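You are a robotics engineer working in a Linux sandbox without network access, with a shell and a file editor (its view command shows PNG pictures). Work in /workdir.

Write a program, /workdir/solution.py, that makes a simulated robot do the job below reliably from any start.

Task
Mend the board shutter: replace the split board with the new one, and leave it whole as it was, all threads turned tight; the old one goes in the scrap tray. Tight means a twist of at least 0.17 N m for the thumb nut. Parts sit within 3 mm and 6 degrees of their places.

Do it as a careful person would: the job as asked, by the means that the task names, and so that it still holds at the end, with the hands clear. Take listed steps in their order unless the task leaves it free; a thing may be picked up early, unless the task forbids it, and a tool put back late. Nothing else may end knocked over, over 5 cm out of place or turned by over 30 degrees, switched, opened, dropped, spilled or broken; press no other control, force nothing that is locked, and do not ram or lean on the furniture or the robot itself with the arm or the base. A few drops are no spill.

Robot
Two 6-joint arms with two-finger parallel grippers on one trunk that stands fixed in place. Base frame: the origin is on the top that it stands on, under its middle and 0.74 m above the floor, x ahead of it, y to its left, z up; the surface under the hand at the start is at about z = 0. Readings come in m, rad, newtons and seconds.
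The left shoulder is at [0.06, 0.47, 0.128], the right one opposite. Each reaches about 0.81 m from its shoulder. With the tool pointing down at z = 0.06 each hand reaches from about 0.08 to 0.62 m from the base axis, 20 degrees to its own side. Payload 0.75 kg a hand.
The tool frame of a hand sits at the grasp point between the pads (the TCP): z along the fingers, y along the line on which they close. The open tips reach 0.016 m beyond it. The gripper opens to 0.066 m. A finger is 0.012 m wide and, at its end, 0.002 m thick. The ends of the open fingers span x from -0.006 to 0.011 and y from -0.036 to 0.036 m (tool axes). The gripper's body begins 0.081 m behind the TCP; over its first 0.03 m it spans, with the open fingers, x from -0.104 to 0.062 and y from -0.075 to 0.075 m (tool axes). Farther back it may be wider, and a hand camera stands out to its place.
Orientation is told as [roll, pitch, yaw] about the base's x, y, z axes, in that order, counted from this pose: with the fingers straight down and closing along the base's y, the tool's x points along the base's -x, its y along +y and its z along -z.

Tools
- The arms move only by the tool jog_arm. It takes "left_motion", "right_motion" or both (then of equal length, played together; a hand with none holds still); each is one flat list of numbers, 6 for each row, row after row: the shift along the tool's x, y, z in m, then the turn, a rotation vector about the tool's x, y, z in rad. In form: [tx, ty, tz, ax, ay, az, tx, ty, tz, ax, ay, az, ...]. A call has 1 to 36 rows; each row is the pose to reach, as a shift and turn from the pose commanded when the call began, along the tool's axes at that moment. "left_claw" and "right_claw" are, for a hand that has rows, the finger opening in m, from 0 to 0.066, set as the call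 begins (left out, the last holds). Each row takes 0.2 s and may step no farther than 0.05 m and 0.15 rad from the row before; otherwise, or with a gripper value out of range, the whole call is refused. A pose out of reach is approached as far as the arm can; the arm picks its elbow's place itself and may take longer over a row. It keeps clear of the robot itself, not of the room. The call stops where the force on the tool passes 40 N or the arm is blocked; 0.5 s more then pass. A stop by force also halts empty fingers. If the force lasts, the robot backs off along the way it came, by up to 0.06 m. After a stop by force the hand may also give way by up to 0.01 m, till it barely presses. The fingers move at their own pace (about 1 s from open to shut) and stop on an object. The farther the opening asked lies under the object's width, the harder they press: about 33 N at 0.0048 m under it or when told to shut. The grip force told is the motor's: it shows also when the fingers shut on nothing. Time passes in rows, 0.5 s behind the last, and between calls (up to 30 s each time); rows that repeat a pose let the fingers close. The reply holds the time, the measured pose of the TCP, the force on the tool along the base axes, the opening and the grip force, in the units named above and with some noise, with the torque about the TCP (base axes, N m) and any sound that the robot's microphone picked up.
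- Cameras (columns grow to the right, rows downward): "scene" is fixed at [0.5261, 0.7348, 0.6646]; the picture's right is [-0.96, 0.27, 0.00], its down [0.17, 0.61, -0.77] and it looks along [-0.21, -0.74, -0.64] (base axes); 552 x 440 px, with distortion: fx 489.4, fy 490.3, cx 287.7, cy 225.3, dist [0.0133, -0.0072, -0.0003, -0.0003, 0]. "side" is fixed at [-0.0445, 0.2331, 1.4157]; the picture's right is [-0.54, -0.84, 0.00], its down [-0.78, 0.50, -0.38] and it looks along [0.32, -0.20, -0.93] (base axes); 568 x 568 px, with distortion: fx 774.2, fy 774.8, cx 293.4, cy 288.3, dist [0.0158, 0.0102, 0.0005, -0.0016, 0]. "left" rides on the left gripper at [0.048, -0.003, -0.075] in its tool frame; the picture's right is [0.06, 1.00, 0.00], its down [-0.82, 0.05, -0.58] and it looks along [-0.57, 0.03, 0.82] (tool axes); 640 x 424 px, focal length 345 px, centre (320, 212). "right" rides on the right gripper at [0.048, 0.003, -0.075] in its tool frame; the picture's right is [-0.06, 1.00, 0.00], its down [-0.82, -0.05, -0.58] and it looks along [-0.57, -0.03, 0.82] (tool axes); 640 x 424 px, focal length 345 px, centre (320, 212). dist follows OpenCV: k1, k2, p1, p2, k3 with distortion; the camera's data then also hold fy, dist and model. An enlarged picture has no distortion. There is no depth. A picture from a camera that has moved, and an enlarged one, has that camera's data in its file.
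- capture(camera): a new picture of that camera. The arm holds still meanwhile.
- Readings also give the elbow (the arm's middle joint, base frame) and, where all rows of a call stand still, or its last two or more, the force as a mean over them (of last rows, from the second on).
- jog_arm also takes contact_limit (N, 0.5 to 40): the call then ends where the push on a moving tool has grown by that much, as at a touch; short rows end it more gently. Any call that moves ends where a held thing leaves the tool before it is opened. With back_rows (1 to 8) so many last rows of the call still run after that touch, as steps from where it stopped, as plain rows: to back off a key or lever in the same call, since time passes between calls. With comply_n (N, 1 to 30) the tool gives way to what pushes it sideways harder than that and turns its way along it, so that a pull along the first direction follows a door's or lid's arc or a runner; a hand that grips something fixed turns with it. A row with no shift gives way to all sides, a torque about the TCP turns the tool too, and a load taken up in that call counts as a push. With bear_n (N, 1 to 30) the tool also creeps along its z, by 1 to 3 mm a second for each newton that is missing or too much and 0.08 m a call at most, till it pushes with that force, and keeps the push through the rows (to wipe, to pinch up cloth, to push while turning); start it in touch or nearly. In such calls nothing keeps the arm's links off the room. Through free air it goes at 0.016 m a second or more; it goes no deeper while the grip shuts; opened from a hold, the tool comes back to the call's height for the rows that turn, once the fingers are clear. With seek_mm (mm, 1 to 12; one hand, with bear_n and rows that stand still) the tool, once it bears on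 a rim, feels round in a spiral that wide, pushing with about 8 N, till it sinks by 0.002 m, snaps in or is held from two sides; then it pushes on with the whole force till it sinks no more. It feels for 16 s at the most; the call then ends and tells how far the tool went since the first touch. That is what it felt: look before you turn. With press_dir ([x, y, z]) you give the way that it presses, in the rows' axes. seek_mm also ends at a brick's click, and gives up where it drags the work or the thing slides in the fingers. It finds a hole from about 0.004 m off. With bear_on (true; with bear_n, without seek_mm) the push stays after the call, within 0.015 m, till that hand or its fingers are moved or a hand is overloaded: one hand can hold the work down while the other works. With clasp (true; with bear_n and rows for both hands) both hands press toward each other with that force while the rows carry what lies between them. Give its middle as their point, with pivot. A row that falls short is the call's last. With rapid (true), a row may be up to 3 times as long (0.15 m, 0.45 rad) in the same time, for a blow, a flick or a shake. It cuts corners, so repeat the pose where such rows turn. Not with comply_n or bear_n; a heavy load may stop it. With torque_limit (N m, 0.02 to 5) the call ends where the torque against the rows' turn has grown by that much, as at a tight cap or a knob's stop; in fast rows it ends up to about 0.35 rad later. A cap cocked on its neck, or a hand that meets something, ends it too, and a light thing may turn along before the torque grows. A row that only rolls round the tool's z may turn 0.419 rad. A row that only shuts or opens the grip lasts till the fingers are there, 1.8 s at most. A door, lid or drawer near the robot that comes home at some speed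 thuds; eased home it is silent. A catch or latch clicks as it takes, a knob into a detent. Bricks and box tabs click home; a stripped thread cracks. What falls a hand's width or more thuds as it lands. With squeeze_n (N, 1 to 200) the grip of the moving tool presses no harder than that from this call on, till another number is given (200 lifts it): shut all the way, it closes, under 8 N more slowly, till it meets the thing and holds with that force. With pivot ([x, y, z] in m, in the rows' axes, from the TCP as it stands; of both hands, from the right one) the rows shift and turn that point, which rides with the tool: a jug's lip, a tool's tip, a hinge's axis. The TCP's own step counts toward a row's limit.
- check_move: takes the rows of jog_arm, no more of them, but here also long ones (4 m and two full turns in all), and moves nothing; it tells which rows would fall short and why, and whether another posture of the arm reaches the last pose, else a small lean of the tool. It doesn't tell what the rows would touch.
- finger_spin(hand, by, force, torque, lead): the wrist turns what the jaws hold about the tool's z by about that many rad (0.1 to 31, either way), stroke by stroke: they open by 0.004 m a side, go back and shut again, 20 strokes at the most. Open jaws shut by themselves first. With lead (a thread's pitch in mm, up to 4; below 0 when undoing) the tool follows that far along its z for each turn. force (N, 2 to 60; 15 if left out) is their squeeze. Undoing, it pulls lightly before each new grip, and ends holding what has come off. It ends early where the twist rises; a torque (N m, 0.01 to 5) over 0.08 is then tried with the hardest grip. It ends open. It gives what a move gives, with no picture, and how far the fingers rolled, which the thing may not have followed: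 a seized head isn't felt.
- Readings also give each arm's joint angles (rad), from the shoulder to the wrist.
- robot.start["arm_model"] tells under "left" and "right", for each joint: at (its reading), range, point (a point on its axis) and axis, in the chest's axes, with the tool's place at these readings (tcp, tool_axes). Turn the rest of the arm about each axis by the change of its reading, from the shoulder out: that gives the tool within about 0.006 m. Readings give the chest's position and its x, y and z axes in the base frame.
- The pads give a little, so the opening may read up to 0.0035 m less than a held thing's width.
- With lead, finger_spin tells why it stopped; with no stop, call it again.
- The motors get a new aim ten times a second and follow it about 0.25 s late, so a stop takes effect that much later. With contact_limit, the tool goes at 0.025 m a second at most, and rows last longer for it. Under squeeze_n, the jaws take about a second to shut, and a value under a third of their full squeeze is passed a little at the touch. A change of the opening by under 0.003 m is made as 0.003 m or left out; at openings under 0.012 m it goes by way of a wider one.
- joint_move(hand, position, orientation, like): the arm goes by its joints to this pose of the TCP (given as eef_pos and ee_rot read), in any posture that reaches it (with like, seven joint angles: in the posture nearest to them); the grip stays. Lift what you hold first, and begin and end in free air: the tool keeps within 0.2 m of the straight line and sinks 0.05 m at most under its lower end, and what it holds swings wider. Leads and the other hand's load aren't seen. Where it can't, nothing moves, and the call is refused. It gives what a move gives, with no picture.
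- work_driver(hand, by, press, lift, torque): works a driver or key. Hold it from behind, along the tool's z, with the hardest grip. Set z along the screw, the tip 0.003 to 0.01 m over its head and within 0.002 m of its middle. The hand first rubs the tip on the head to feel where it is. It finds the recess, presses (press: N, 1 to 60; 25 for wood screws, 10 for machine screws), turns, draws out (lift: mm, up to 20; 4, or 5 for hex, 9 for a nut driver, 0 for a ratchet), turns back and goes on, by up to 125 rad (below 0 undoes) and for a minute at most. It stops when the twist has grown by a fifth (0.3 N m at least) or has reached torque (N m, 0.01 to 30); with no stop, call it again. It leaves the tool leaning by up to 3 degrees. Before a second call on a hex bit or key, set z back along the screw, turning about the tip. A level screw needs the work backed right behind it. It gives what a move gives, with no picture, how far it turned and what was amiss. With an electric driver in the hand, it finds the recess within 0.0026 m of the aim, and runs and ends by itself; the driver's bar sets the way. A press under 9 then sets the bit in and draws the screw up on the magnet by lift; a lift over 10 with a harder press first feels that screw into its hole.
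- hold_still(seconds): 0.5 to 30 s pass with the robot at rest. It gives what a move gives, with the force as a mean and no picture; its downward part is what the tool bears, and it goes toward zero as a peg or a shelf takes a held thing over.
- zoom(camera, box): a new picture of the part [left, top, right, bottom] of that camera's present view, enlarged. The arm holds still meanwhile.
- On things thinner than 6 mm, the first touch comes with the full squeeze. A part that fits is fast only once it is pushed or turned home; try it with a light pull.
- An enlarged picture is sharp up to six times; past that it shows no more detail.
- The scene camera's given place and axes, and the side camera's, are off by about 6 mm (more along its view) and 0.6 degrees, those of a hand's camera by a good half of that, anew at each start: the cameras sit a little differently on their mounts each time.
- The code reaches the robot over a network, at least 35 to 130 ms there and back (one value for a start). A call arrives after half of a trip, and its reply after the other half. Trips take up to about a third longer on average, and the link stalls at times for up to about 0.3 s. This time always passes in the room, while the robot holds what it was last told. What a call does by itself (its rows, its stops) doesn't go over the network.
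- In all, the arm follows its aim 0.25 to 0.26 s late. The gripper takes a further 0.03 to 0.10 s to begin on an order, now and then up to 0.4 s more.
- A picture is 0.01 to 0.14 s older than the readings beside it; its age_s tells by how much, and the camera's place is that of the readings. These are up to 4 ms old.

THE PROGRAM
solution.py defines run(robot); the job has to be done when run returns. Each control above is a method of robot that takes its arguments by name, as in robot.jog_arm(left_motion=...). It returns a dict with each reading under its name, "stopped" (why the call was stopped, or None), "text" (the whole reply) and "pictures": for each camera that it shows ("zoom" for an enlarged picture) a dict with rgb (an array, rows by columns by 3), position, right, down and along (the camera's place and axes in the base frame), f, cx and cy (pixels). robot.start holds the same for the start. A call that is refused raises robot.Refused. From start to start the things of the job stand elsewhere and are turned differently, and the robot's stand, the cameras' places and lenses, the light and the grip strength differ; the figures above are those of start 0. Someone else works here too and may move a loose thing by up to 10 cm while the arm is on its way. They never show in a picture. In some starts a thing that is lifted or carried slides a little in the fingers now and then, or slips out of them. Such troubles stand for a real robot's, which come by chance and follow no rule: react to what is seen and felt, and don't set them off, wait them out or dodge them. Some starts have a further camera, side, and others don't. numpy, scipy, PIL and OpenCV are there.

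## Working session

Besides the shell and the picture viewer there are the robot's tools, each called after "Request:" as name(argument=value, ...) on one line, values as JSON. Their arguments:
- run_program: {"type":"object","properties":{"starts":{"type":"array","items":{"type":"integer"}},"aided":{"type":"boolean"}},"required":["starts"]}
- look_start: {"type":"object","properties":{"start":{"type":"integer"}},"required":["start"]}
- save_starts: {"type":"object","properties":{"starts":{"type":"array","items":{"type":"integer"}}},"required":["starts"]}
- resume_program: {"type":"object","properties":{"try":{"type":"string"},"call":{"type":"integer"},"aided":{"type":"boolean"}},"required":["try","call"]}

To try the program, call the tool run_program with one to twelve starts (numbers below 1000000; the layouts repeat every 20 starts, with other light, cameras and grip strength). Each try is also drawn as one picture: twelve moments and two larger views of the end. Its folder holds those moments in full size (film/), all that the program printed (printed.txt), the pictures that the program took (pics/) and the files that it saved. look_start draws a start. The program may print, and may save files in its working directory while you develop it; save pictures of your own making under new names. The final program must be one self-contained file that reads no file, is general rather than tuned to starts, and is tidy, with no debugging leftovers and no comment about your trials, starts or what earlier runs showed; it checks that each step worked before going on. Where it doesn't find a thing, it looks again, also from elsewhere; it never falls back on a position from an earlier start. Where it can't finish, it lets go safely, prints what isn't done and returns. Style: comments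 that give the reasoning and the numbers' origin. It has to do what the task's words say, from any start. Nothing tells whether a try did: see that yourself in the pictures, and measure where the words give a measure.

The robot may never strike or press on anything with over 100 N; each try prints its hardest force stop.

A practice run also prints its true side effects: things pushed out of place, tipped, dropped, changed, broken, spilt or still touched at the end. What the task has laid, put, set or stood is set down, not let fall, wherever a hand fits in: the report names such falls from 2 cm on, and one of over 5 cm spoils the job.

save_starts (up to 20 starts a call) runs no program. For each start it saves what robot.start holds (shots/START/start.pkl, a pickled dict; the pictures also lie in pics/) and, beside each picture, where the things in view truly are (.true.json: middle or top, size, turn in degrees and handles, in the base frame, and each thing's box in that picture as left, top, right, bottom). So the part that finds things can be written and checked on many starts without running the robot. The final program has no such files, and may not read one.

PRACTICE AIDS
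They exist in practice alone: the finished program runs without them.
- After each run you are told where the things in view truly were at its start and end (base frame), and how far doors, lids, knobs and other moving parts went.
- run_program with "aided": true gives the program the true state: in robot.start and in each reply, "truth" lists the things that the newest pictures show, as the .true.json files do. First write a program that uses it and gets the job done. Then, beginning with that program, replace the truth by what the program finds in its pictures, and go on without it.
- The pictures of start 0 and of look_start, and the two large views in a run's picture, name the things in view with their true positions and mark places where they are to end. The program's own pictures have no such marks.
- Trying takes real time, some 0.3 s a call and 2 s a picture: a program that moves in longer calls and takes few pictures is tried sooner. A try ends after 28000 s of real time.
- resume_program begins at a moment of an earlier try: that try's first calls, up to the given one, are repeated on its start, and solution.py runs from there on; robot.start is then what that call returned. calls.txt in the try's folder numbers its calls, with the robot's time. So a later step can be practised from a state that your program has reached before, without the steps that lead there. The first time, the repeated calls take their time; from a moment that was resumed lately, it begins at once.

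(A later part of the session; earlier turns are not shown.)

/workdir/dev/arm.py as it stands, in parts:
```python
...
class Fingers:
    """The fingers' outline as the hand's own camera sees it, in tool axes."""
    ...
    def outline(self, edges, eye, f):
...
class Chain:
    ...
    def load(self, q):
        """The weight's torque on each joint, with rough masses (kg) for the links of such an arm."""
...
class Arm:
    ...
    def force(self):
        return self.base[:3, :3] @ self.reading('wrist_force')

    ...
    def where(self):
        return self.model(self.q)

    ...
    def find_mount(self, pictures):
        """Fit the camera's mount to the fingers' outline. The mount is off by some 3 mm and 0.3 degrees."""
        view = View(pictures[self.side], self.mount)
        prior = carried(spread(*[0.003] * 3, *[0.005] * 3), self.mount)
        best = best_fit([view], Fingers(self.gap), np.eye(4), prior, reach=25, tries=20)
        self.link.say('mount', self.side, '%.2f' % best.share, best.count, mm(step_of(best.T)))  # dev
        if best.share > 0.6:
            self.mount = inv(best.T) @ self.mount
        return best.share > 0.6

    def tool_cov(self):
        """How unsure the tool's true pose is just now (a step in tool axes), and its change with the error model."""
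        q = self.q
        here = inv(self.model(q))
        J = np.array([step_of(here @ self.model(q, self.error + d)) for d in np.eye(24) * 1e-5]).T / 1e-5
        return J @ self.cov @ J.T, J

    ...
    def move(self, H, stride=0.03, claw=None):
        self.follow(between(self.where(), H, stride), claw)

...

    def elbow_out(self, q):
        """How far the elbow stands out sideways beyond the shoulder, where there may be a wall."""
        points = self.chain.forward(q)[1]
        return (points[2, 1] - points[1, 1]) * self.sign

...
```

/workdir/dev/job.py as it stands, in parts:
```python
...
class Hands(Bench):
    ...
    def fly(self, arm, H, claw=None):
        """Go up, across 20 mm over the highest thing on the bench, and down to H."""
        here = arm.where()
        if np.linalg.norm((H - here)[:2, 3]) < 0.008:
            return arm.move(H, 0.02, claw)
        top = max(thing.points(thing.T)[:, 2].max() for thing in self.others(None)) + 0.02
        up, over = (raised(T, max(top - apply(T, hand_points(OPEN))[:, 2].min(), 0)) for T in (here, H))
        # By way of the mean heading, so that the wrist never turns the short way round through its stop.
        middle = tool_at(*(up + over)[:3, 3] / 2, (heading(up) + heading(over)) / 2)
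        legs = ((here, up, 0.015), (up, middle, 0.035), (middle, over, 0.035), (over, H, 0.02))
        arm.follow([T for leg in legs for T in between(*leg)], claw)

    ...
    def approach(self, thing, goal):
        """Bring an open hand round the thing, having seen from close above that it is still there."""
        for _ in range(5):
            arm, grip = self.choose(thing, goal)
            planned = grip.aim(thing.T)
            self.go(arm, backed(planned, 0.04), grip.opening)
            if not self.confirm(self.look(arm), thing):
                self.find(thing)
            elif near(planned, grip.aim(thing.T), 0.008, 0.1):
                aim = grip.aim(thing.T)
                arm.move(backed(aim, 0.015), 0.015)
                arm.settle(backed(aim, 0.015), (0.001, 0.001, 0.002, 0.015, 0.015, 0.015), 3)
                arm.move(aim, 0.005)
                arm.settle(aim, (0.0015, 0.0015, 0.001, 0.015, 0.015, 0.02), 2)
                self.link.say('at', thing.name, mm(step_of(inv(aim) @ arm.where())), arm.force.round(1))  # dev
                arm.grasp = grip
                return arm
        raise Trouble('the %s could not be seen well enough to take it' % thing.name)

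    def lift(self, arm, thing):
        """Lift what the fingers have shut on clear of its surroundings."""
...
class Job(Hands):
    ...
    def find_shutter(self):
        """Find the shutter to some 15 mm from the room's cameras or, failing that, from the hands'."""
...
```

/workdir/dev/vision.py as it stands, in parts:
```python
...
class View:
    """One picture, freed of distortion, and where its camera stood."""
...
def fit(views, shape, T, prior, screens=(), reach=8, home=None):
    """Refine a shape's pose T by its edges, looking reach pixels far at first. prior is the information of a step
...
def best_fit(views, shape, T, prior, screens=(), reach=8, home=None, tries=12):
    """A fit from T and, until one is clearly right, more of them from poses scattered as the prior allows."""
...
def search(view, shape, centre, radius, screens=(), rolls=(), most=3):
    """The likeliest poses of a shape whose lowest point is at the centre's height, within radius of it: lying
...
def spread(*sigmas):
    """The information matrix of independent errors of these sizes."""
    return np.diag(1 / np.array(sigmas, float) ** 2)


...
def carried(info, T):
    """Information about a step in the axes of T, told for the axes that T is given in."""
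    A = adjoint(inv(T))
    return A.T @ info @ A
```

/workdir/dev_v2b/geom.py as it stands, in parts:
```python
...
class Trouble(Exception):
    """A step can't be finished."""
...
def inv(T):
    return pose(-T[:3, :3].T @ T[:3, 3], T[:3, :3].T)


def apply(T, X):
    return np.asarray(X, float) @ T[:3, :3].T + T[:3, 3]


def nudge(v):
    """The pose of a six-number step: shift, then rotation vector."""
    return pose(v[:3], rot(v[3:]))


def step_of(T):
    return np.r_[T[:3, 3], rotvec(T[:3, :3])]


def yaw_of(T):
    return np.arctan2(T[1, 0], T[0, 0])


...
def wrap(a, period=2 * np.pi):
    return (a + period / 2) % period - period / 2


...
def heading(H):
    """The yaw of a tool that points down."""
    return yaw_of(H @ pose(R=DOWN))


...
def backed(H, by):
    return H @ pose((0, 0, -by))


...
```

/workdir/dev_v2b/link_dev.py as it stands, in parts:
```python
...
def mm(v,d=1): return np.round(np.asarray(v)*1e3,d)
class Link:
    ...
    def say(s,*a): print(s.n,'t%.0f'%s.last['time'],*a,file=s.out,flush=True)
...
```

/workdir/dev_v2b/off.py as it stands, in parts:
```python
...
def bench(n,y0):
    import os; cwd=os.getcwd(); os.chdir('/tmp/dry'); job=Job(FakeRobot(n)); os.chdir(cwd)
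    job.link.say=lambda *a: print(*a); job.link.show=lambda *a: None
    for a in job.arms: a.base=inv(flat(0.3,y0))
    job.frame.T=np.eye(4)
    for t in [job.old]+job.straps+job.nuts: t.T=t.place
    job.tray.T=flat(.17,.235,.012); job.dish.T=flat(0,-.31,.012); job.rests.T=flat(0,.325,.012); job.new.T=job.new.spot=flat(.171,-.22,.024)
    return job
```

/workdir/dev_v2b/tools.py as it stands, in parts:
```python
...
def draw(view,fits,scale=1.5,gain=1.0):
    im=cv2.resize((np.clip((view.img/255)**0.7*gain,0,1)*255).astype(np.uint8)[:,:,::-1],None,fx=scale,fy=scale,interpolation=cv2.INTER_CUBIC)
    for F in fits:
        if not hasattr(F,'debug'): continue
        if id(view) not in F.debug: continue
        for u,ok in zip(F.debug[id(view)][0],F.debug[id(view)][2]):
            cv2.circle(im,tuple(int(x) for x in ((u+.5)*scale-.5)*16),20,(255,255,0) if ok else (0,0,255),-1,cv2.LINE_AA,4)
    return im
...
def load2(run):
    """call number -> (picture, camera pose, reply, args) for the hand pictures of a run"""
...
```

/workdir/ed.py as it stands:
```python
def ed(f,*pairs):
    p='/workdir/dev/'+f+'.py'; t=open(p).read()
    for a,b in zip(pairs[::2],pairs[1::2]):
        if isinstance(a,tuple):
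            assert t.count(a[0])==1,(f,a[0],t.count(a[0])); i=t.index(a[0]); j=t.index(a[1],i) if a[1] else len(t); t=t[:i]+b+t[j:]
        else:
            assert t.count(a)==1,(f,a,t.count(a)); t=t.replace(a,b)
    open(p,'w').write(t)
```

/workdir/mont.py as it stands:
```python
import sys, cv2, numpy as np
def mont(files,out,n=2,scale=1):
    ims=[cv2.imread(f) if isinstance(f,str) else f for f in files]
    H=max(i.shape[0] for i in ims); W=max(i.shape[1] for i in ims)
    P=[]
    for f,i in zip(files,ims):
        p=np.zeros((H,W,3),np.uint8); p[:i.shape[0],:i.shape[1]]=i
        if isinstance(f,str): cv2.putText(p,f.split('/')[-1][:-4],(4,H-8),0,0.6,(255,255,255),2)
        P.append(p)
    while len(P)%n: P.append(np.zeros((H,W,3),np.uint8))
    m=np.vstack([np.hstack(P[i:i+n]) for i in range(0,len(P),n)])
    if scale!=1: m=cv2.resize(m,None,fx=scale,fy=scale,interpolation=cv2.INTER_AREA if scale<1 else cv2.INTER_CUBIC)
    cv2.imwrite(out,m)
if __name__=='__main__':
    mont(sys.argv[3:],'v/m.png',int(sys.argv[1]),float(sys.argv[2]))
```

```bash
cd /workdir; grep -H " mount " runs/0[12]*/out.txt | sed 's/runs.//; s/.out.txt:[0-9]* t[0-9]*//' | grep -E "^(014|019|020)" | cut -c1-120; python3 mont.py 2 1.0 runs/020_start26/pics/000_left.png runs/020_start26/pics/000_right.png runs/020_start26/ov_103_look.jpg runs/020_start26/ov_123_look.jpg
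```

```text
014_start2 mount left 0.95 82 [ 7.1 -0.1 -6.2  2.2  3.2  1.2]
014_start2 mount right 0.97 87 [-2.7 -2.3  1.5 -2.6 -1.5  0.3]
014_start4 mount left 0.97 85 [ 0.6 -0.3 -7.6 -0.1  2.1  0.9]
014_start4 mount right 0.98 88 [-0.2  1.9  1.8  1.6  0.7 -8.8]
014_start5 mount left 0.95 84 [ 2.2 -3.6 -2.6  3.2  2.2  4.3]
014_start5 mount right 0.99 89 [-3.2 -1.8  6.3  4.7 -1.1 -6.9]
014_start7 mount left 0.99 89 [ 0.4 -1.3 -1.3  0.9 -0.7  0.9]
014_start7 mount right 0.98 88 [-5.2 -2.2  5.5  1.  -0.4 -4.4]
019_start13 mount left 0.98 88 [ 0.4 -1.1  3.1  2.2  0.6 -0.4]
019_start13 mount right 0.96 86 [ 2.9 -0.2  1.1  0.3  4.2 -4.1]
019_start14 mount left 0.97 87 [-0.1  1.   0.3  1.4 -1.2  4.3]
019_start14 mount right 0.95 84 [ 1.2 -3.9 -4.9 -4.5 -0.7  4.5]
019_start15 mount left 0.98 88 [ 2.7  1.2  1.2  0.5  1.2 -0.1]
019_start15 mount right 0.94 85 [-3.4 -0.3 -2.2  1.7 -0.5 -4.4]
019_start16 mount left 0.99 89 [-2.6  2.7  3.1 -0.7 -0.   1.3]
019_start16 mount right 0.94 83 [ 0.4 -6.2 -2.   4.4 -3.8 -4. ]
019_start17 mount left 0.92 82 [ 2.9  1.8 -3.7 -0.   2.1 -0.6]
019_start17 mount right 0.94 85 [ 1.7 -2.3 -2.3  2.  -0.8 -0.6]
019_start18 mount left 0.98 88 [-3.8 -1.8  5.8  0.9 -2.3  0.4]
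019_start18 mount right 0.96 86 [-3.1 -1.7 -1.   1.9 -3.3 -0.4]
019_start19 mount left 1.00 90 [-2.4 -2.9  1.9  1.  -0.8  1.9]
019_start19 mount right 0.98 88 [-0.8 -2.5 -0.6 -4.6  0.6  5. ]
019_start20 mount left 0.99 88 [ 0.9 -2.6 -3.6 -0.3 -2.3  2.6]
019_start20 mount right 0.99 89 [ 1.1  2.1  0.2 -2.8 -2.5 -0.9]
019_start21 mount left 0.97 85 [ 0.9 -4.8 -4.8 -0.1 -0.9  2.8]
019_start21 mount right 0.95 84 [ 4.7  3.3 -4.5 -2.   2.   1.1]
019_start22 mount left 1.00 90 [-5.7  0.1  6.2 -4.   0.4  6.4]
019_start22 mount right 0.99 89 [-0.3 -0.1  3.7 -2.2 -1.8  3.4]
019_start23 mount left 0.98 87 [ 2.2  2.8 -3.2 -1.6  0.4  4.5]
019_start23 mount right 1.00 90 [ 1.   0.7  3.2 -3.3  1.3  1.9]
019_start24 mount left 1.00 90 [ 0.8 -1.3  5.   5.7  0.3 -1.8]
019_start24 mount right 0.94 84 [ 4.6  0.7 -2.8 -0.9  1.7  1.9]
020_start25 mount left 0.96 86 [-4.5 -1.9  7.   1.5  2.5  1.3]
020_start25 mount right 0.92 83 [-0.8 -0.8  3.2 -0.1 -0.9 -2.7]
020_start26 mount left 0.64 65 [-2.  -2.3 -1.4 -0.4  1.5  0.2]
020_start26 mount right 0.94 84 [ 3.4 -3.6 -1.3  0.9  2.1  0.4]
```

View /workdir/v/m.png

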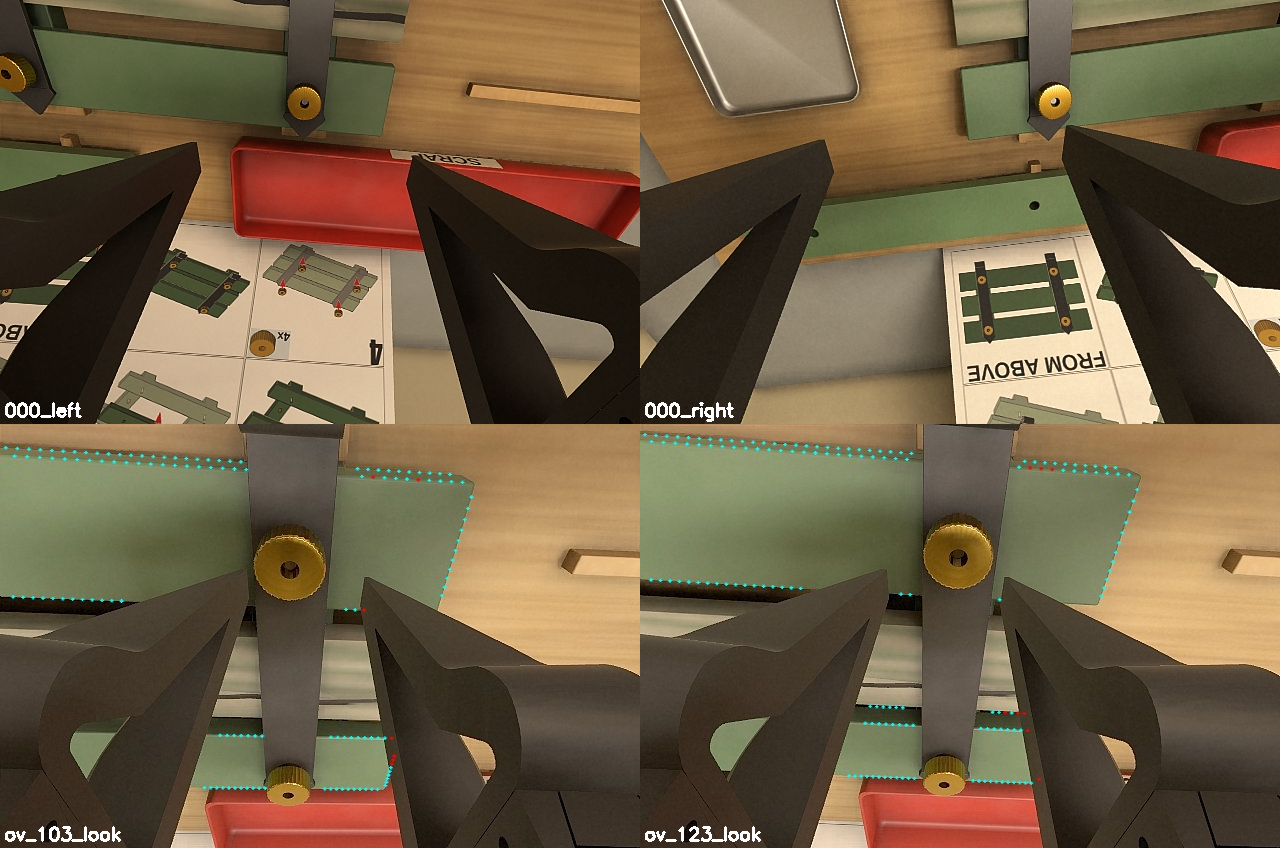

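```bash
cd /workdir; cat > /tmp/a.py <<'E'
from dev.off import *
import json
def startpic(d,side):
    p=json.load(open(f'{d}/pics/000_{side}.json')) if os.path.exists(f'{d}/pics/000_{side}.json') else {}
    return dict(rgb=cv2.imread(f'{d}/pics/000_{side}.png')[:,:,::-1],f=p.get('f'),cx=p.get('cx'),cy=p.get('cy'))
import os
D,log=load2('020_start26')
pl=[r['pictures']['left'] for n,k,r in log if 'left' in r['pictures']][0]
pic=dict(pl,rgb=cv2.imread('runs/020_start26/pics/000_left.png')[:,:,::-1])
job=bench(26,-0.055); a=job.arms[0]
v=View(pic,a.mount); prior=carried(spread(*[0.003]*3,*[0.005]*3),a.mount)
ims=[]
for reach,tries in ((25,20),(25,100),(40,20),(40,100)):
    t=time.time(); b=best_fit([v],Fingers(0.066),np.eye(4),prior,reach=reach,tries=tries); print(reach,tries,b.share,b.count,mm(step_of(b.T)),time.time()-t)
    ims.append(draw(v,[b],1))
cv2.imwrite('v/m.png',np.hstack([ims[0],ims[3]]))
E
python3 - < /tmp/a.py
```

```text
25 20 0.6373493975903614 65 [-2.  -2.3 -1.4 -0.4  1.5  0.2] 0.31961989402770996
25 100 0.9888888888888889 89 [-5.8 -4.6  6.5 -1.7  2.2  7. ] 0.5084285736083984
40 20 0.6373493975903614 66 [-2.  -2.3 -1.4 -0.1  1.4  0.1] 0.417722225189209
40 100 0.9888888888888889 89 [-5.8 -4.6  6.5 -1.7  2.2  7. ] 0.7123143672943115
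```

View /workdir/v/m.png

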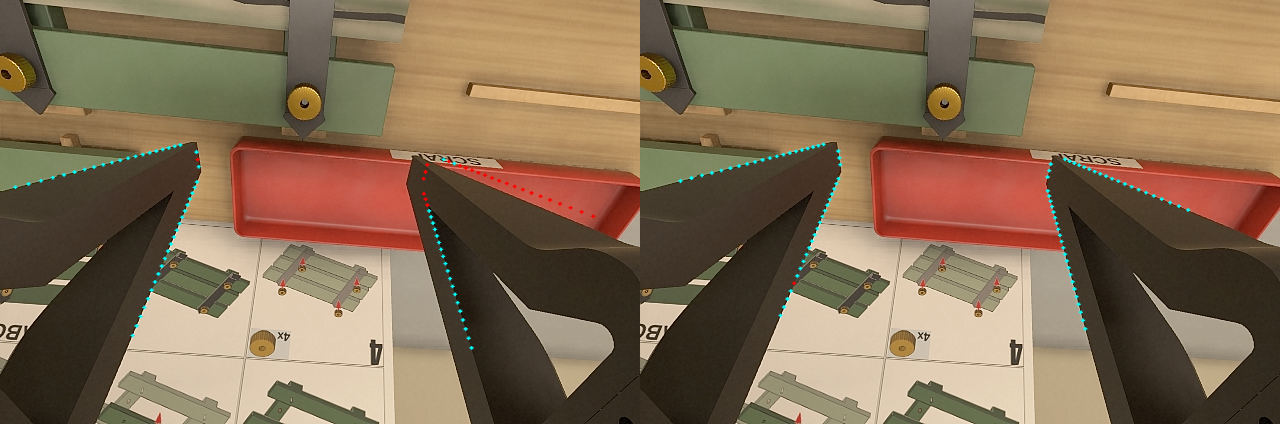

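Request:
save_starts(starts=[100,101,102,103,104,105,106,107,108,109,110,111,112,113,114,115,116,117,118,119])

```text
shots/100: start.pkl, pics/000_scene.true.json, pics/000_right.true.json, pics/000_left.true.json, pics/000_side.true.json
shots/101: start.pkl, pics/000_scene.true.json, pics/000_right.true.json, pics/000_left.true.json, pics/000_side.true.json
shots/102: start.pkl, pics/000_scene.true.json, pics/000_right.true.json, pics/000_left.true.json, pics/000_side.true.json
shots/103: start.pkl, pics/000_scene.true.json, pics/000_right.true.json, pics/000_left.true.json, pics/000_side.true.json
shots/104: start.pkl, pics/000_scene.true.json, pics/000_right.true.json, pics/000_left.true.json, pics/000_side.true.json
shots/105: start.pkl, pics/000_scene.true.json, pics/000_right.true.json, pics/000_left.true.json, pics/000_side.true.json
shots/106: start.pkl, pics/000_scene.true.json, pics/000_right.true.json, pics/000_left.true.json, pics/000_side.true.json
shots/107: start.pkl, pics/000_scene.true.json, pics/000_right.true.json, pics/000_left.true.json, pics/000_side.true.json
shots/108: start.pkl, pics/000_scene.true.json, pics/000_right.true.json, pics/000_left.true.json, pics/000_side.true.json
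shots/109: start.pkl, pics/000_scene.true.json, pics/000_right.true.json, pics/000_left.true.json, pics/000_side.true.json
shots/110: start.pkl, pics/000_scene.true.json, pics/000_right.true.json, pics/000_left.true.json, pics/000_side.true.json
shots/111: start.pkl, pics/000_scene.true.json, pics/000_right.true.json, pics/000_left.true.json, pics/000_side.true.json
shots/112: start.pkl, pics/000_scene.true.json, pics/000_right.true.json, pics/000_left.true.json, pics/000_side.true.json
shots/113: start.pkl, pics/000_scene.true.json, pics/000_right.true.json, pics/000_left.true.json, pics/000_side.true.json
shots/114: start.pkl, pics/000_scene.true.json, pics/000_right.true.json, pics/000_left.true.json, pics/000_side.true.json
shots/115: start.pkl, pics/000_scene.true.json, pics/000_right.true.json, pics/000_left.true.json, pics/000_side.true.json
shots/116: start.pkl, pics/000_scene.true.json, pics/000_right.true.json, pics/000_left.true.json, pics/000_side.true.json
shots/117: start.pkl, pics/000_scene.true.json, pics/000_right.true.json, pics/000_left.true.json, pics/000_side.true.json
shots/118: start.pkl, pics/000_scene.true.json, pics/000_right.true.json, pics/000_left.true.json, pics/000_side.true.json
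shots/119: start.pkl, pics/000_scene.true.json, pics/000_right.true.json, pics/000_left.true.json, pics/000_side.true.json
```

Request:
save_starts(starts=[120,121,122,123,124,125,126,127,128,129,130,131,132,133,134,135,136,137,138,139])

```text
shots/120: start.pkl, pics/000_scene.true.json, pics/000_right.true.json, pics/000_left.true.json, pics/000_side.true.json
shots/121: start.pkl, pics/000_scene.true.json, pics/000_right.true.json, pics/000_left.true.json, pics/000_side.true.json
shots/122: start.pkl, pics/000_scene.true.json, pics/000_right.true.json, pics/000_left.true.json, pics/000_side.true.json
shots/123: start.pkl, pics/000_scene.true.json, pics/000_right.true.json, pics/000_left.true.json, pics/000_side.true.json
shots/124: start.pkl, pics/000_scene.true.json, pics/000_right.true.json, pics/000_left.true.json, pics/000_side.true.json
shots/125: start.pkl, pics/000_scene.true.json, pics/000_right.true.json, pics/000_left.true.json, pics/000_side.true.json
shots/126: start.pkl, pics/000_scene.true.json, pics/000_right.true.json, pics/000_left.true.json, pics/000_side.true.json
shots/127: start.pkl, pics/000_scene.true.json, pics/000_right.true.json, pics/000_left.true.json, pics/000_side.true.json
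shots/128: start.pkl, pics/000_scene.true.json, pics/000_right.true.json, pics/000_left.true.json, pics/000_side.true.json
shots/129: start.pkl, pics/000_scene.true.json, pics/000_right.true.json, pics/000_left.true.json, pics/000_side.true.json
shots/130: start.pkl, pics/000_scene.true.json, pics/000_right.true.json, pics/000_left.true.json, pics/000_side.true.json
shots/131: start.pkl, pics/000_scene.true.json, pics/000_right.true.json, pics/000_left.true.json, pics/000_side.true.json
shots/132: start.pkl, pics/000_scene.true.json, pics/000_right.true.json, pics/000_left.true.json, pics/000_side.true.json
shots/133: start.pkl, pics/000_scene.true.json, pics/000_right.true.json, pics/000_left.true.json, pics/000_side.true.json
shots/134: start.pkl, pics/000_scene.true.json, pics/000_right.true.json, pics/000_left.true.json, pics/000_side.true.json
shots/135: start.pkl, pics/000_scene.true.json, pics/000_right.true.json, pics/000_left.true.json, pics/000_side.true.json
shots/136: start.pkl, pics/000_scene.true.json, pics/000_right.true.json, pics/000_left.true.json, pics/000_side.true.json
shots/137: start.pkl, pics/000_scene.true.json, pics/000_right.true.json, pics/000_left.true.json, pics/000_side.true.json
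shots/138: start.pkl, pics/000_scene.true.json, pics/000_right.true.json, pics/000_left.true.json, pics/000_side.true.json
shots/139: start.pkl, pics/000_scene.true.json, pics/000_right.true.json, pics/000_left.true.json, pics/000_side.true.json
```

Request:
save_starts(starts=[140,141,142,143,144,145,146,147,148,149,150,151,152,153,154,155,156,157,158,159])

```text
shots/140: start.pkl, pics/000_scene.true.json, pics/000_right.true.json, pics/000_left.true.json, pics/000_side.true.json
shots/141: start.pkl, pics/000_scene.true.json, pics/000_right.true.json, pics/000_left.true.json, pics/000_side.true.json
shots/142: start.pkl, pics/000_scene.true.json, pics/000_right.true.json, pics/000_left.true.json, pics/000_side.true.json
shots/143: start.pkl, pics/000_scene.true.json, pics/000_right.true.json, pics/000_left.true.json, pics/000_side.true.json
shots/144: start.pkl, pics/000_scene.true.json, pics/000_right.true.json, pics/000_left.true.json, pics/000_side.true.json
shots/145: start.pkl, pics/000_scene.true.json, pics/000_right.true.json, pics/000_left.true.json, pics/000_side.true.json
shots/146: start.pkl, pics/000_scene.true.json, pics/000_right.true.json, pics/000_left.true.json, pics/000_side.true.json
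shots/147: start.pkl, pics/000_scene.true.json, pics/000_right.true.json, pics/000_left.true.json, pics/000_side.true.json
shots/148: start.pkl, pics/000_scene.true.json, pics/000_right.true.json, pics/000_left.true.json, pics/000_side.true.json
shots/149: start.pkl, pics/000_scene.true.json, pics/000_right.true.json, pics/000_left.true.json, pics/000_side.true.json
shots/150: start.pkl, pics/000_scene.true.json, pics/000_right.true.json, pics/000_left.true.json, pics/000_side.true.json
shots/151: start.pkl, pics/000_scene.true.json, pics/000_right.true.json, pics/000_left.true.json, pics/000_side.true.json
shots/152: start.pkl, pics/000_scene.true.json, pics/000_right.true.json, pics/000_left.true.json, pics/000_side.true.json
shots/153: start.pkl, pics/000_scene.true.json, pics/000_right.true.json, pics/000_left.true.json, pics/000_side.true.json
shots/154: start.pkl, pics/000_scene.true.json, pics/000_right.true.json, pics/000_left.true.json, pics/000_side.true.json
shots/155: start.pkl, pics/000_scene.true.json, pics/000_right.true.json, pics/000_left.true.json, pics/000_side.true.json
shots/156: start.pkl, pics/000_scene.true.json, pics/000_right.true.json, pics/000_left.true.json, pics/000_side.true.json
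shots/157: start.pkl, pics/000_scene.true.json, pics/000_right.true.json, pics/000_left.true.json, pics/000_side.true.json
shots/158: start.pkl, pics/000_scene.true.json, pics/000_right.true.json, pics/000_left.true.json, pics/000_side.true.json
shots/159: start.pkl, pics/000_scene.true.json, pics/000_right.true.json, pics/000_left.true.json, pics/000_side.true.json
```

```bash
cd /workdir; python3 mont.py 2 1.0 runs/020_start25/ov_228_look.jpg runs/020_start25/ov_230_look.jpg runs/020_start25/ov_234_look.jpg runs/020_start25/ov_257_look.jpg; grep -E "hold (split|new)|PRESSED new" runs/020_start25/out.txt | cut -c1-170; python3 - <<'E'
import re,glob,numpy as np
A=[]
for f in glob.glob('/workdir/runs/0[12][4590]_*/out.txt'):
    for l in open(f):
        if m:=re.search(r' at (.*?) \[(.*?)\] \[(.*?)\]$',l):
            if 'fix' in l or 'confirm' in l: continue
            v=np.array(m[2].split(),float); A.append((np.linalg.norm(v[:2]),v[2],np.linalg.norm(v[3:]),np.array(m[3].split(),float)[2],f[14:26],m[1]))
a=np.array([x[:4] for x in A]); print(len(a)); print(np.percentile(a,[0,1,50,95,99,100],axis=0).round(1))
for x in A:
    if x[0]>2.5 or abs(x[1])>2 or x[3]>6: print(np.round(x[:4],1),x[4:])
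E
```

```text
228 t534   hold split board 0.62 82 change [-0.8  0.1  0.3  0.1  1.9 -0.7] slide [-3.1  0.1 -0.7  0.1  1.9 -0.7] gap 0.0542
228 t534   hold split board 0.93 88 change [-1.7  0.1  0.3  0.4  3.3 -0.6] slide [-4.   0.1 -0.7  0.4  3.3 -0.6] gap 0.0542
230 t542   hold split board 0.98 93 change [-0.  -0.1  0.4  0.2 -2.4 -0.9] slide [-4.1 -0.  -0.3  0.6  0.8 -1.5] gap 0.0542
232 t549   hold split board 0.87 83 change [-0.1  0.   0.   0.1  0.1  0.1] slide [-4.2  0.  -0.3  0.6  0.9 -1.4] gap 0.0542
234 t553   hold split board 0.62 82 change [ 0.8  0.  -0.5 -0.5 -4.3  0.1] slide [-3.4  0.  -0.8  0.1 -3.4 -1.3] gap 0.0542
234 t553   hold split board 0.70 83 change [ 2.4  0.  -0.5  2.5 -4.8  0. ] slide [-1.8  0.1 -0.8  3.1 -3.9 -1.3] gap 0.0542
251 t586   hold new board 0.98 91 change [ 0.4 -0.1 -0.8  0.4  6.6 -3.5] slide [ 0.1 -0.1 -0.5  0.4  6.6 -3.5] gap 0.0544
253 t593   hold new board 0.95 88 change [ 0.1  0.   0.2  0.  -2.3  0.3] slide [ 0.2 -0.1 -0.3  0.5  4.3 -3.2] gap 0.0544
255 t601   hold new board 0.87 81 change [ 0.2  0.   0.   0.  -1.7 -0.1] slide [ 0.4 -0.  -0.3  0.5  2.6 -3.3] gap 0.0544
257 t605   hold new board 0.92 86 change [-0.1  0.  -0.2  0.   2.1 -0.1] slide [ 0.3 -0.  -0.4  0.5  4.8 -3.4] gap 0.0544
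263 t613 PRESSED new board 0 [ 0.9  0.6 -1.6  2.7 -2.2  1.4] [ 0.8 -0.2 -0.5]
251
[[ 0.1 -4.3  0.1 -1.5]
 [ 0.1 -2.4  1.  -1.4]
 [ 0.9  0.2  3.9 -0.1]
 [ 1.7  2.   8.7  1. ]
 [ 2.2  3.  10.2  2. ]
 [ 3.   5.  13.  11.8]]
[ 1.5  3.3  9.2 -0.6] ('014_start5/o', 'far left nut')
[1.  5.  3.1 0.3] ('019_start19/', 'split board')
[0.5 2.2 1.3 0.4] ('019_start21/', 'split board')
[ 0.4  2.2  3.8 -0.3] ('014_start2/o', 'near left nut')
[ 0.7  2.2  5.2 -1.5] ('019_start23/', 'new board')
[ 1.5  2.4  7.7 -0.7] ('019_start22/', 'far right nut')
[ 1.2  3.7  8.7 -0.2] ('014_start4/o', 'far left nut')
[ 2.9  1.  12.6  0.9] ('014_start4/o', 'split board')
[ 0.5  2.6  5.7 -0.5] ('014_start7/o', 'near left nut')
[ 1.7 -4.3  7.9 11.8] ('020_start26/', 'near left nut')
[ 1.7 -3.7  9.6 11.3] ('020_start26/', 'near left nut')
[ 0.7 -2.9  2.7 -0.5] ('020_start25/', 'far left nut')
[0.1 2.4 5.6 0.6] ('019_start16/', 'far left nut')
[3.  2.2 6.3 0. ] ('019_start16/', 'split board')
[ 1.   2.4  5.3 -0.8] ('019_start24/', 'near right nut')
```

View /workdir/v/m.png

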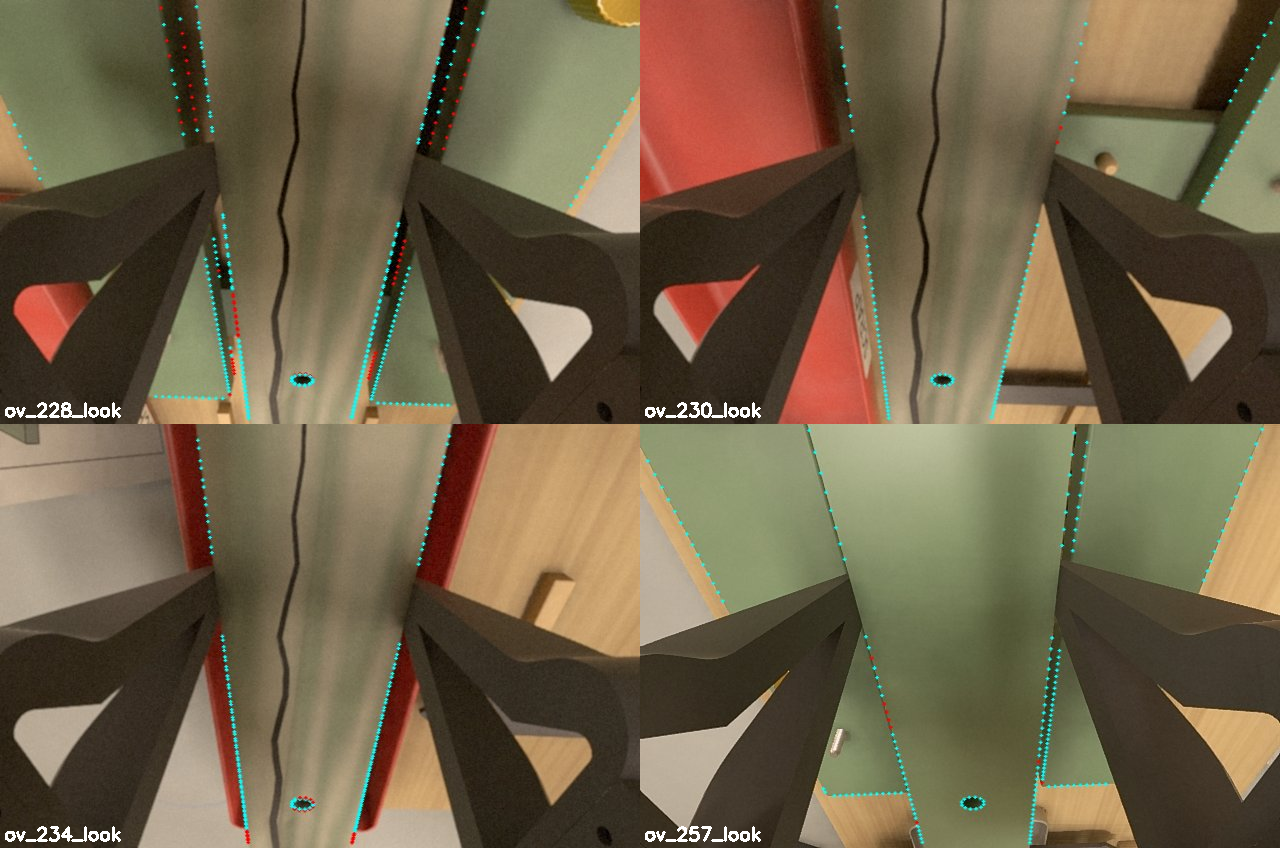

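```bash
cd /workdir; cat > /tmp/a.py <<'E'
from ed import ed
ed('arm',
('''        """Fit the camera's mount''','    def tool_cov'),
'''        """Fit the camera's mount to the fingers' outline. The mount is off by some 3.5 mm and 0.3 degrees. A fit
        that has taken a finger's inner edge for an outer one still finds two thirds, so nearly all is asked."""
        view = View(pictures[self.side], self.mount)
        prior = carried(spread(*[0.0035] * 3, *[0.005] * 3), self.mount)
        best = best_fit([view], Fingers(self.gap), np.eye(4), prior, reach=25, tries=400)
        self.link.say('mount', self.side, '%.2f' % best.share, best.count, mm(step_of(best.T)))  # dev
        if best.share > 0.85:
            self.mount = inv(best.T) @ self.mount
        return best.share > 0.85

''',
'''    def elbow_out(self, q):''','''    def bearing(self, H):
        """The heading of a tool at H, counted so that it doesn't jump within the wrist's range."""
        dx, dy = (H[:3, 3] - apply(self.base, self.chain.point[0]))[:2]
        return np.arctan2(dy, dx) + wrap(heading(H) - np.arctan2(dy, dx))

    def elbow_out(self, q):''')
ed('job',"(heading(up) + heading(over)) / 2)","(arm.bearing(up) + arm.bearing(over)) / 2)",
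('''                self.link.say('at', thing.name''',"        raise Trouble('the %s could not be seen well"),
'''                self.link.say('at', thing.name, mm(step_of(inv(aim) @ arm.where())), arm.force.round(1))  # dev
                if arm.force[2] < 8:  # else a finger has come down on something
                    arm.grasp = grip
                    return arm
                arm.move(backed(aim, 0.04), 0.01)
''',
"could not be seen well enough to take it","could not be got between the fingers")
from dev.off import *
import dev.off as O
class FR:
    def __init__(s,n): s.start=pickle.load(open(f'/workdir/shots/{n}/start.pkl','rb'))
    def capture(s,camera): return dict(s.start,pictures={camera:s.start['pictures'][camera]},text='',stopped=None)
import os; os.chdir('/tmp/dry')
import json
for n in list(range(100,160)):
    job=Job(FR(n)); out=[]
    job.link.say=lambda *a: out.append(a)
    t=time.time()
    ok=[a.find_mount(job.link.robot.start['pictures']) for a in job.arms]; t=time.time()-t
    for a in job.arms: a.move=lambda *x:None
    try: T=job.find_shutter()
    except Exception as e: T=np.eye(4); out.append((repr(e)[:40],))
    print(n,ok,[o[2] for o in out if o[0]=='mount'],'%.1fs'%t,max(np.abs(o[4][:3]).max() for o in out if o[0]=='mount'),[o[1:3] for o in out if o[0]=='shutter'],mm(T[:2,3],0),mm(yaw_of(T),0),'side' in job.link.robot.start['pictures'])
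E
python3 - < /tmp/a.py
```

```text
Traceback (most recent call last):
  File "<stdin>", line 41, in <module>
  File "/workdir/dev/arm.py", line 182, in find_mount
    self.link.say('mount', self.side, '%.2f' % best.share, best.count, mm(step_of(best.T)))  # dev
                                                                       ^^
NameError: name 'mm' is not defined. Did you mean: 'MM'?
```

```bash
cd /workdir; cat > /tmp/a.py <<'E'
from dev.off import *
import dev.arm; dev.arm.mm=mm
class FR:
    def __init__(s,n): s.start=pickle.load(open(f'/workdir/shots/{n}/start.pkl','rb'))
    def capture(s,camera): return dict(s.start,pictures={camera:s.start['pictures'][camera]},text='',stopped=None)
import os; os.chdir('/tmp/dry')
for n in list(range(100,160)):
    job=Job(FR(n)); out=[]
    job.link.say=lambda *a: out.append(a)
    t=time.time()
    ok=[a.find_mount(job.link.robot.start['pictures']) for a in job.arms]; t=time.time()-t
    for a in job.arms: a.move=lambda *x:None
    try: T=job.find_shutter()
    except Exception as e: T=np.eye(4); out.append((repr(e)[:40],))
    print(n,all(ok),*[o[2] for o in out if o[0]=='mount'],'%.1fs'%t,max(np.abs(o[4][:3]).max() for o in out if o[0]=='mount'),[o[1:3] for o in out if o[0]=='shutter'],mm(T[:2,3],0),mm(yaw_of(T),0),'side' in job.link.robot.start['pictures'])
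E
python3 - < /tmp/a.py
```

```text
100 True 0.99 0.98 0.0s 5.4 [('0.67', 361)] [307. -68.] 2.0 True
101 True 0.96 0.92 0.1s 6.5 [('0.67', 237)] [296. -56.] -6.0 True
102 True 0.94 0.97 0.0s 4.0 [('0.58', 204)] [296. -91.] -6.0 True
103 True 0.99 0.99 0.0s 3.3 [('0.59', 320)] [306. -74.] 8.0 True
104 True 0.98 0.98 0.0s 5.1 [('0.79', 430)] [307.  -7.] -12.0 True
105 True 0.96 0.98 0.0s 1.3 [('0.56', 241)] [305. -58.] -1.0 True
106 True 0.99 0.94 0.0s 4.3 [('0.79', 298)] [288. -51.] -5.0 True
107 True 0.99 0.97 0.0s 5.4 [('0.78', 292)] [302. -67.] 4.0 True
108 True 0.97 0.97 0.0s 6.1 [('0.64', 347)] [306. -76.] -9.0 True
109 True 0.96 0.93 0.0s 3.5 [('0.83', 452)] [295. -47.] -8.0 True
110 True 0.99 0.96 0.0s 6.3 [('0.51', 274)] [302. -80.] -2.0 True
111 True 0.99 0.93 0.0s 7.2 [('0.64', 295)] [295. -73.] 6.0 True
112 True 0.97 0.96 0.0s 7.2 [('0.66', 357)] [307. -70.] -12.0 True
113 True 0.93 0.99 0.0s 7.6 [('0.78', 428)] [318. -73.] 5.0 True
114 True 0.97 0.98 0.0s 3.3 [('0.77', 420)] [302. -62.] -13.0 True
115 True 0.97 0.98 0.0s 5.1 [('0.77', 272)] [290. -43.] -3.0 True
116 True 0.98 0.99 0.0s 5.3 [('0.81', 438)] [308. -73.] -13.0 True
117 True 0.96 0.97 0.0s 3.6 [('0.76', 416)] [299. -74.] -1.0 True
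118 True 0.97 0.93 0.0s 4.4 [('0.60', 211)] [306. -63.] 1.0 True
119 True 0.93 0.98 0.0s 1.6 [('0.51', 277)] [299. -80.] 6.0 True
120 True 0.93 0.98 0.0s 5.9 [('0.57', 309)] [304. -77.] -5.0 True
121 True 0.98 0.96 0.0s 2.4 [('0.72', 270)] [298. -64.] 6.0 True
122 True 0.94 1.00 0.0s 6.7 [('0.68', 371)] [302.  -7.] 4.0 True
123 True 0.98 0.97 0.0s 5.9 [('0.73', 394)] [306. -84.] -6.0 True
124 True 0.98 0.97 0.0s 6.3 [('0.66', 249)] [304. -17.] -7.0 True
125 True 0.96 0.96 0.0s 4.0 [('0.73', 258)] [298. -59.] 1.0 True
126 True 0.97 0.98 0.0s 2.9 [('0.74', 263)] [310. -62.] -1.0 True
127 True 0.94 0.86 0.1s 5.2 [('0.65', 354)] [305. -63.] -0.0 True
128 True 0.96 0.97 0.0s 3.1 [('0.65', 355)] [311. -70.] 1.0 True
129 True 0.97 0.96 0.0s 4.8 [('0.69', 375)] [306. -63.] 2.0 True
130 True 0.95 0.99 0.0s 8.8 [('0.71', 328)] [307. -89.] 2.0 True
131 True 0.96 0.98 0.0s 4.0 [('0.81', 305)] [309. -47.] 8.0 True
132 True 0.98 0.93 0.0s 7.6 [('0.84', 317)] [289. -48.] 3.0 True
133 True 0.93 0.97 0.0s 4.7 [('0.71', 250)] [298. -49.] 2.0 True
134 True 0.97 0.89 0.0s 4.7 [('0.58', 238)] [320. -56.] 9.0 True
135 True 0.96 0.92 0.0s 3.2 [('0.64', 283)] [300. -61.] -3.0 True
136 True 0.94 0.97 0.0s 3.3 [('0.74', 261)] [295. -69.] 1.0 True
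137 True 0.99 0.98 0.0s 4.0 [('0.70', 248)] [304. -63.] 8.0 True
138 True 0.99 0.94 0.1s 4.9 [('0.73', 277)] [292. -71.] 10.0 True
139 True 0.99 0.99 0.0s 4.5 [('0.83', 432)] [304. -55.] -11.0 True
140 True 1.00 0.99 0.0s 3.1 [('0.75', 281)] [301. -76.] 1.0 True
141 True 0.97 0.97 0.0s 6.1 [('0.42', 299)] [306.  23.] 1.0 True
142 True 0.99 0.99 0.0s 5.9 [('0.69', 373)] [294.   8.] 10.0 True
143 True 0.96 0.96 0.0s 2.9 [('0.77', 420)] [324. -80.] -10.0 True
144 True 1.00 0.97 0.2s 6.4 [('0.68', 297)] [289. -13.] -8.0 True
145 True 0.92 0.99 0.0s 4.1 [('0.80', 349)] [309. -55.] -1.0 True
146 True 0.97 0.96 0.0s 5.6 [('0.67', 237)] [310. -57.] -2.0 True
147 True 0.97 0.97 0.0s 4.1 [('0.76', 413)] [318. -68.] -1.0 True
148 True 0.90 0.97 0.0s 5.9 [('0.58', 317)] [309. -68.] 11.0 True
149 True 0.94 0.87 0.1s 4.0 [('0.83', 449)] [312. -64.] -3.0 True
150 True 0.88 0.93 0.0s 1.9 [('0.72', 316)] [304. -49.] 1.0 True
151 True 0.99 0.93 0.0s 2.4 [('0.81', 307)] [280. -66.] -7.0 True
152 True 0.97 0.93 0.0s 3.8 [('0.55', 300)] [314. -69.] -3.0 True
153 True 0.96 0.99 0.0s 7.3 [('0.74', 402)] [306. -64.] 4.0 True
154 True 0.96 0.99 0.1s 5.1 [('0.75', 344)] [292. -62.] -5.0 True
155 True 0.98 0.92 0.0s 4.9 [('0.75', 283)] [302. -80.] 3.0 True
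156 True 0.98 0.96 0.0s 2.4 [('0.61', 331)] [315. -78.] 1.0 True
157 True 0.94 0.98 0.0s 6.7 [('0.79', 427)] [319. -66.] 1.0 True
158 True 0.97 0.98 0.1s 6.1 [('0.76', 415)] [299. -43.] -2.0 True
159 True 0.98 0.92 0.0s 8.0 [('0.54', 190)] [295. -75.] 2.0 True
```

```bash
cd /workdir; cat > /tmp/a.py <<'E'
from dev.off import *
import dev.arm; dev.arm.mm=mm
class FR:
    def __init__(s,n):
        s.start=pickle.load(open(f'/workdir/shots/{n}/start.pkl','rb')); s.start['pictures'].pop('side',None)
    def capture(s,camera): return dict(s.start,pictures={camera:s.start['pictures'][camera]},text='',stopped=None)
import os,json; os.chdir('/tmp/dry')
E=[]
for n in list(range(100,160)):
    job=Job(FR(n)); out=[]
    job.link.say=lambda *a: out.append(a)
    for a in job.arms:
        v=View(job.link.robot.start['pictures'][a.side],a.mount); prior=carried(spread(*[0.0035]*3,*[0.005]*3),a.mount)
        b=best_fit([v],Fingers(a.gap),np.eye(4),prior,reach=25,tries=400)
        if b.share<0.93:
            c=max((fit([v],Fingers(a.gap),nudge(s),prior,(),25,np.eye(4)) for s in np.random.default_rng(1).multivariate_normal(np.zeros(6),np.linalg.inv(prior),60)),key=lambda f:f.merit)
            print(n,a.side,'%.2f %.2f'%(b.share,c.share),mm(step_of(inv(b.T)@c.T),2))
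    for a in job.arms: a.move=lambda *x:None
    try: T=job.find_shutter(); s=[o[1:3] for o in out if o[0]=='shutter']
    except Exception as e: print(n,repr(e)[:50],out); continue
    E.append((float(s[0][0]),s[0][1],T[0,3]*1e3-300,T[1,3]*1e3-(-5 if T[1,3]>-0.03 else -55),len(s)))
print(np.percentile(E,[0,5,50,95,100],axis=0).round(2))
E
python3 - < /tmp/a.py
```

```text
101 right 0.92 0.99 [-0.24  0.16  0.65 -1.72 -0.9   0.68]
127 right 0.86 0.86 [-0.    0.    0.    0.01  0.01  0.01]
134 right 0.89 0.89 [ 0.   -0.   -0.    0.01  0.    0.  ]
135 right 0.92 0.92 [-0.  0. -0. -0.  0. -0.]
145 left 0.92 0.92 [-0.   -0.    0.    0.01 -0.    0.  ]
148 left 0.90 0.91 [-0.   -0.    0.   -0.    0.04 -0.03]
149 right 0.87 0.94 [-0.32 -0.34  0.9   0.35 -0.27 -1.72]
150 left 0.88 0.88 [-0.    0.    0.   -0.01 -0.    0.  ]
155 right 0.92 0.92 [ 0.    0.   -0.   -0.01  0.   -0.  ]
159 right 0.92 0.92 [-0. -0.  0.  0. -0. -0.]
[[  0.39 164.   -19.8  -36.49   1.  ]
 [  0.49 175.8  -12.14 -24.67   1.  ]
 [  0.72 266.5    1.48  -6.5    1.  ]
 [  0.83 432.3   19.94   6.9    1.  ]
 [  0.84 452.   148.22  11.77   2.  ]]
```

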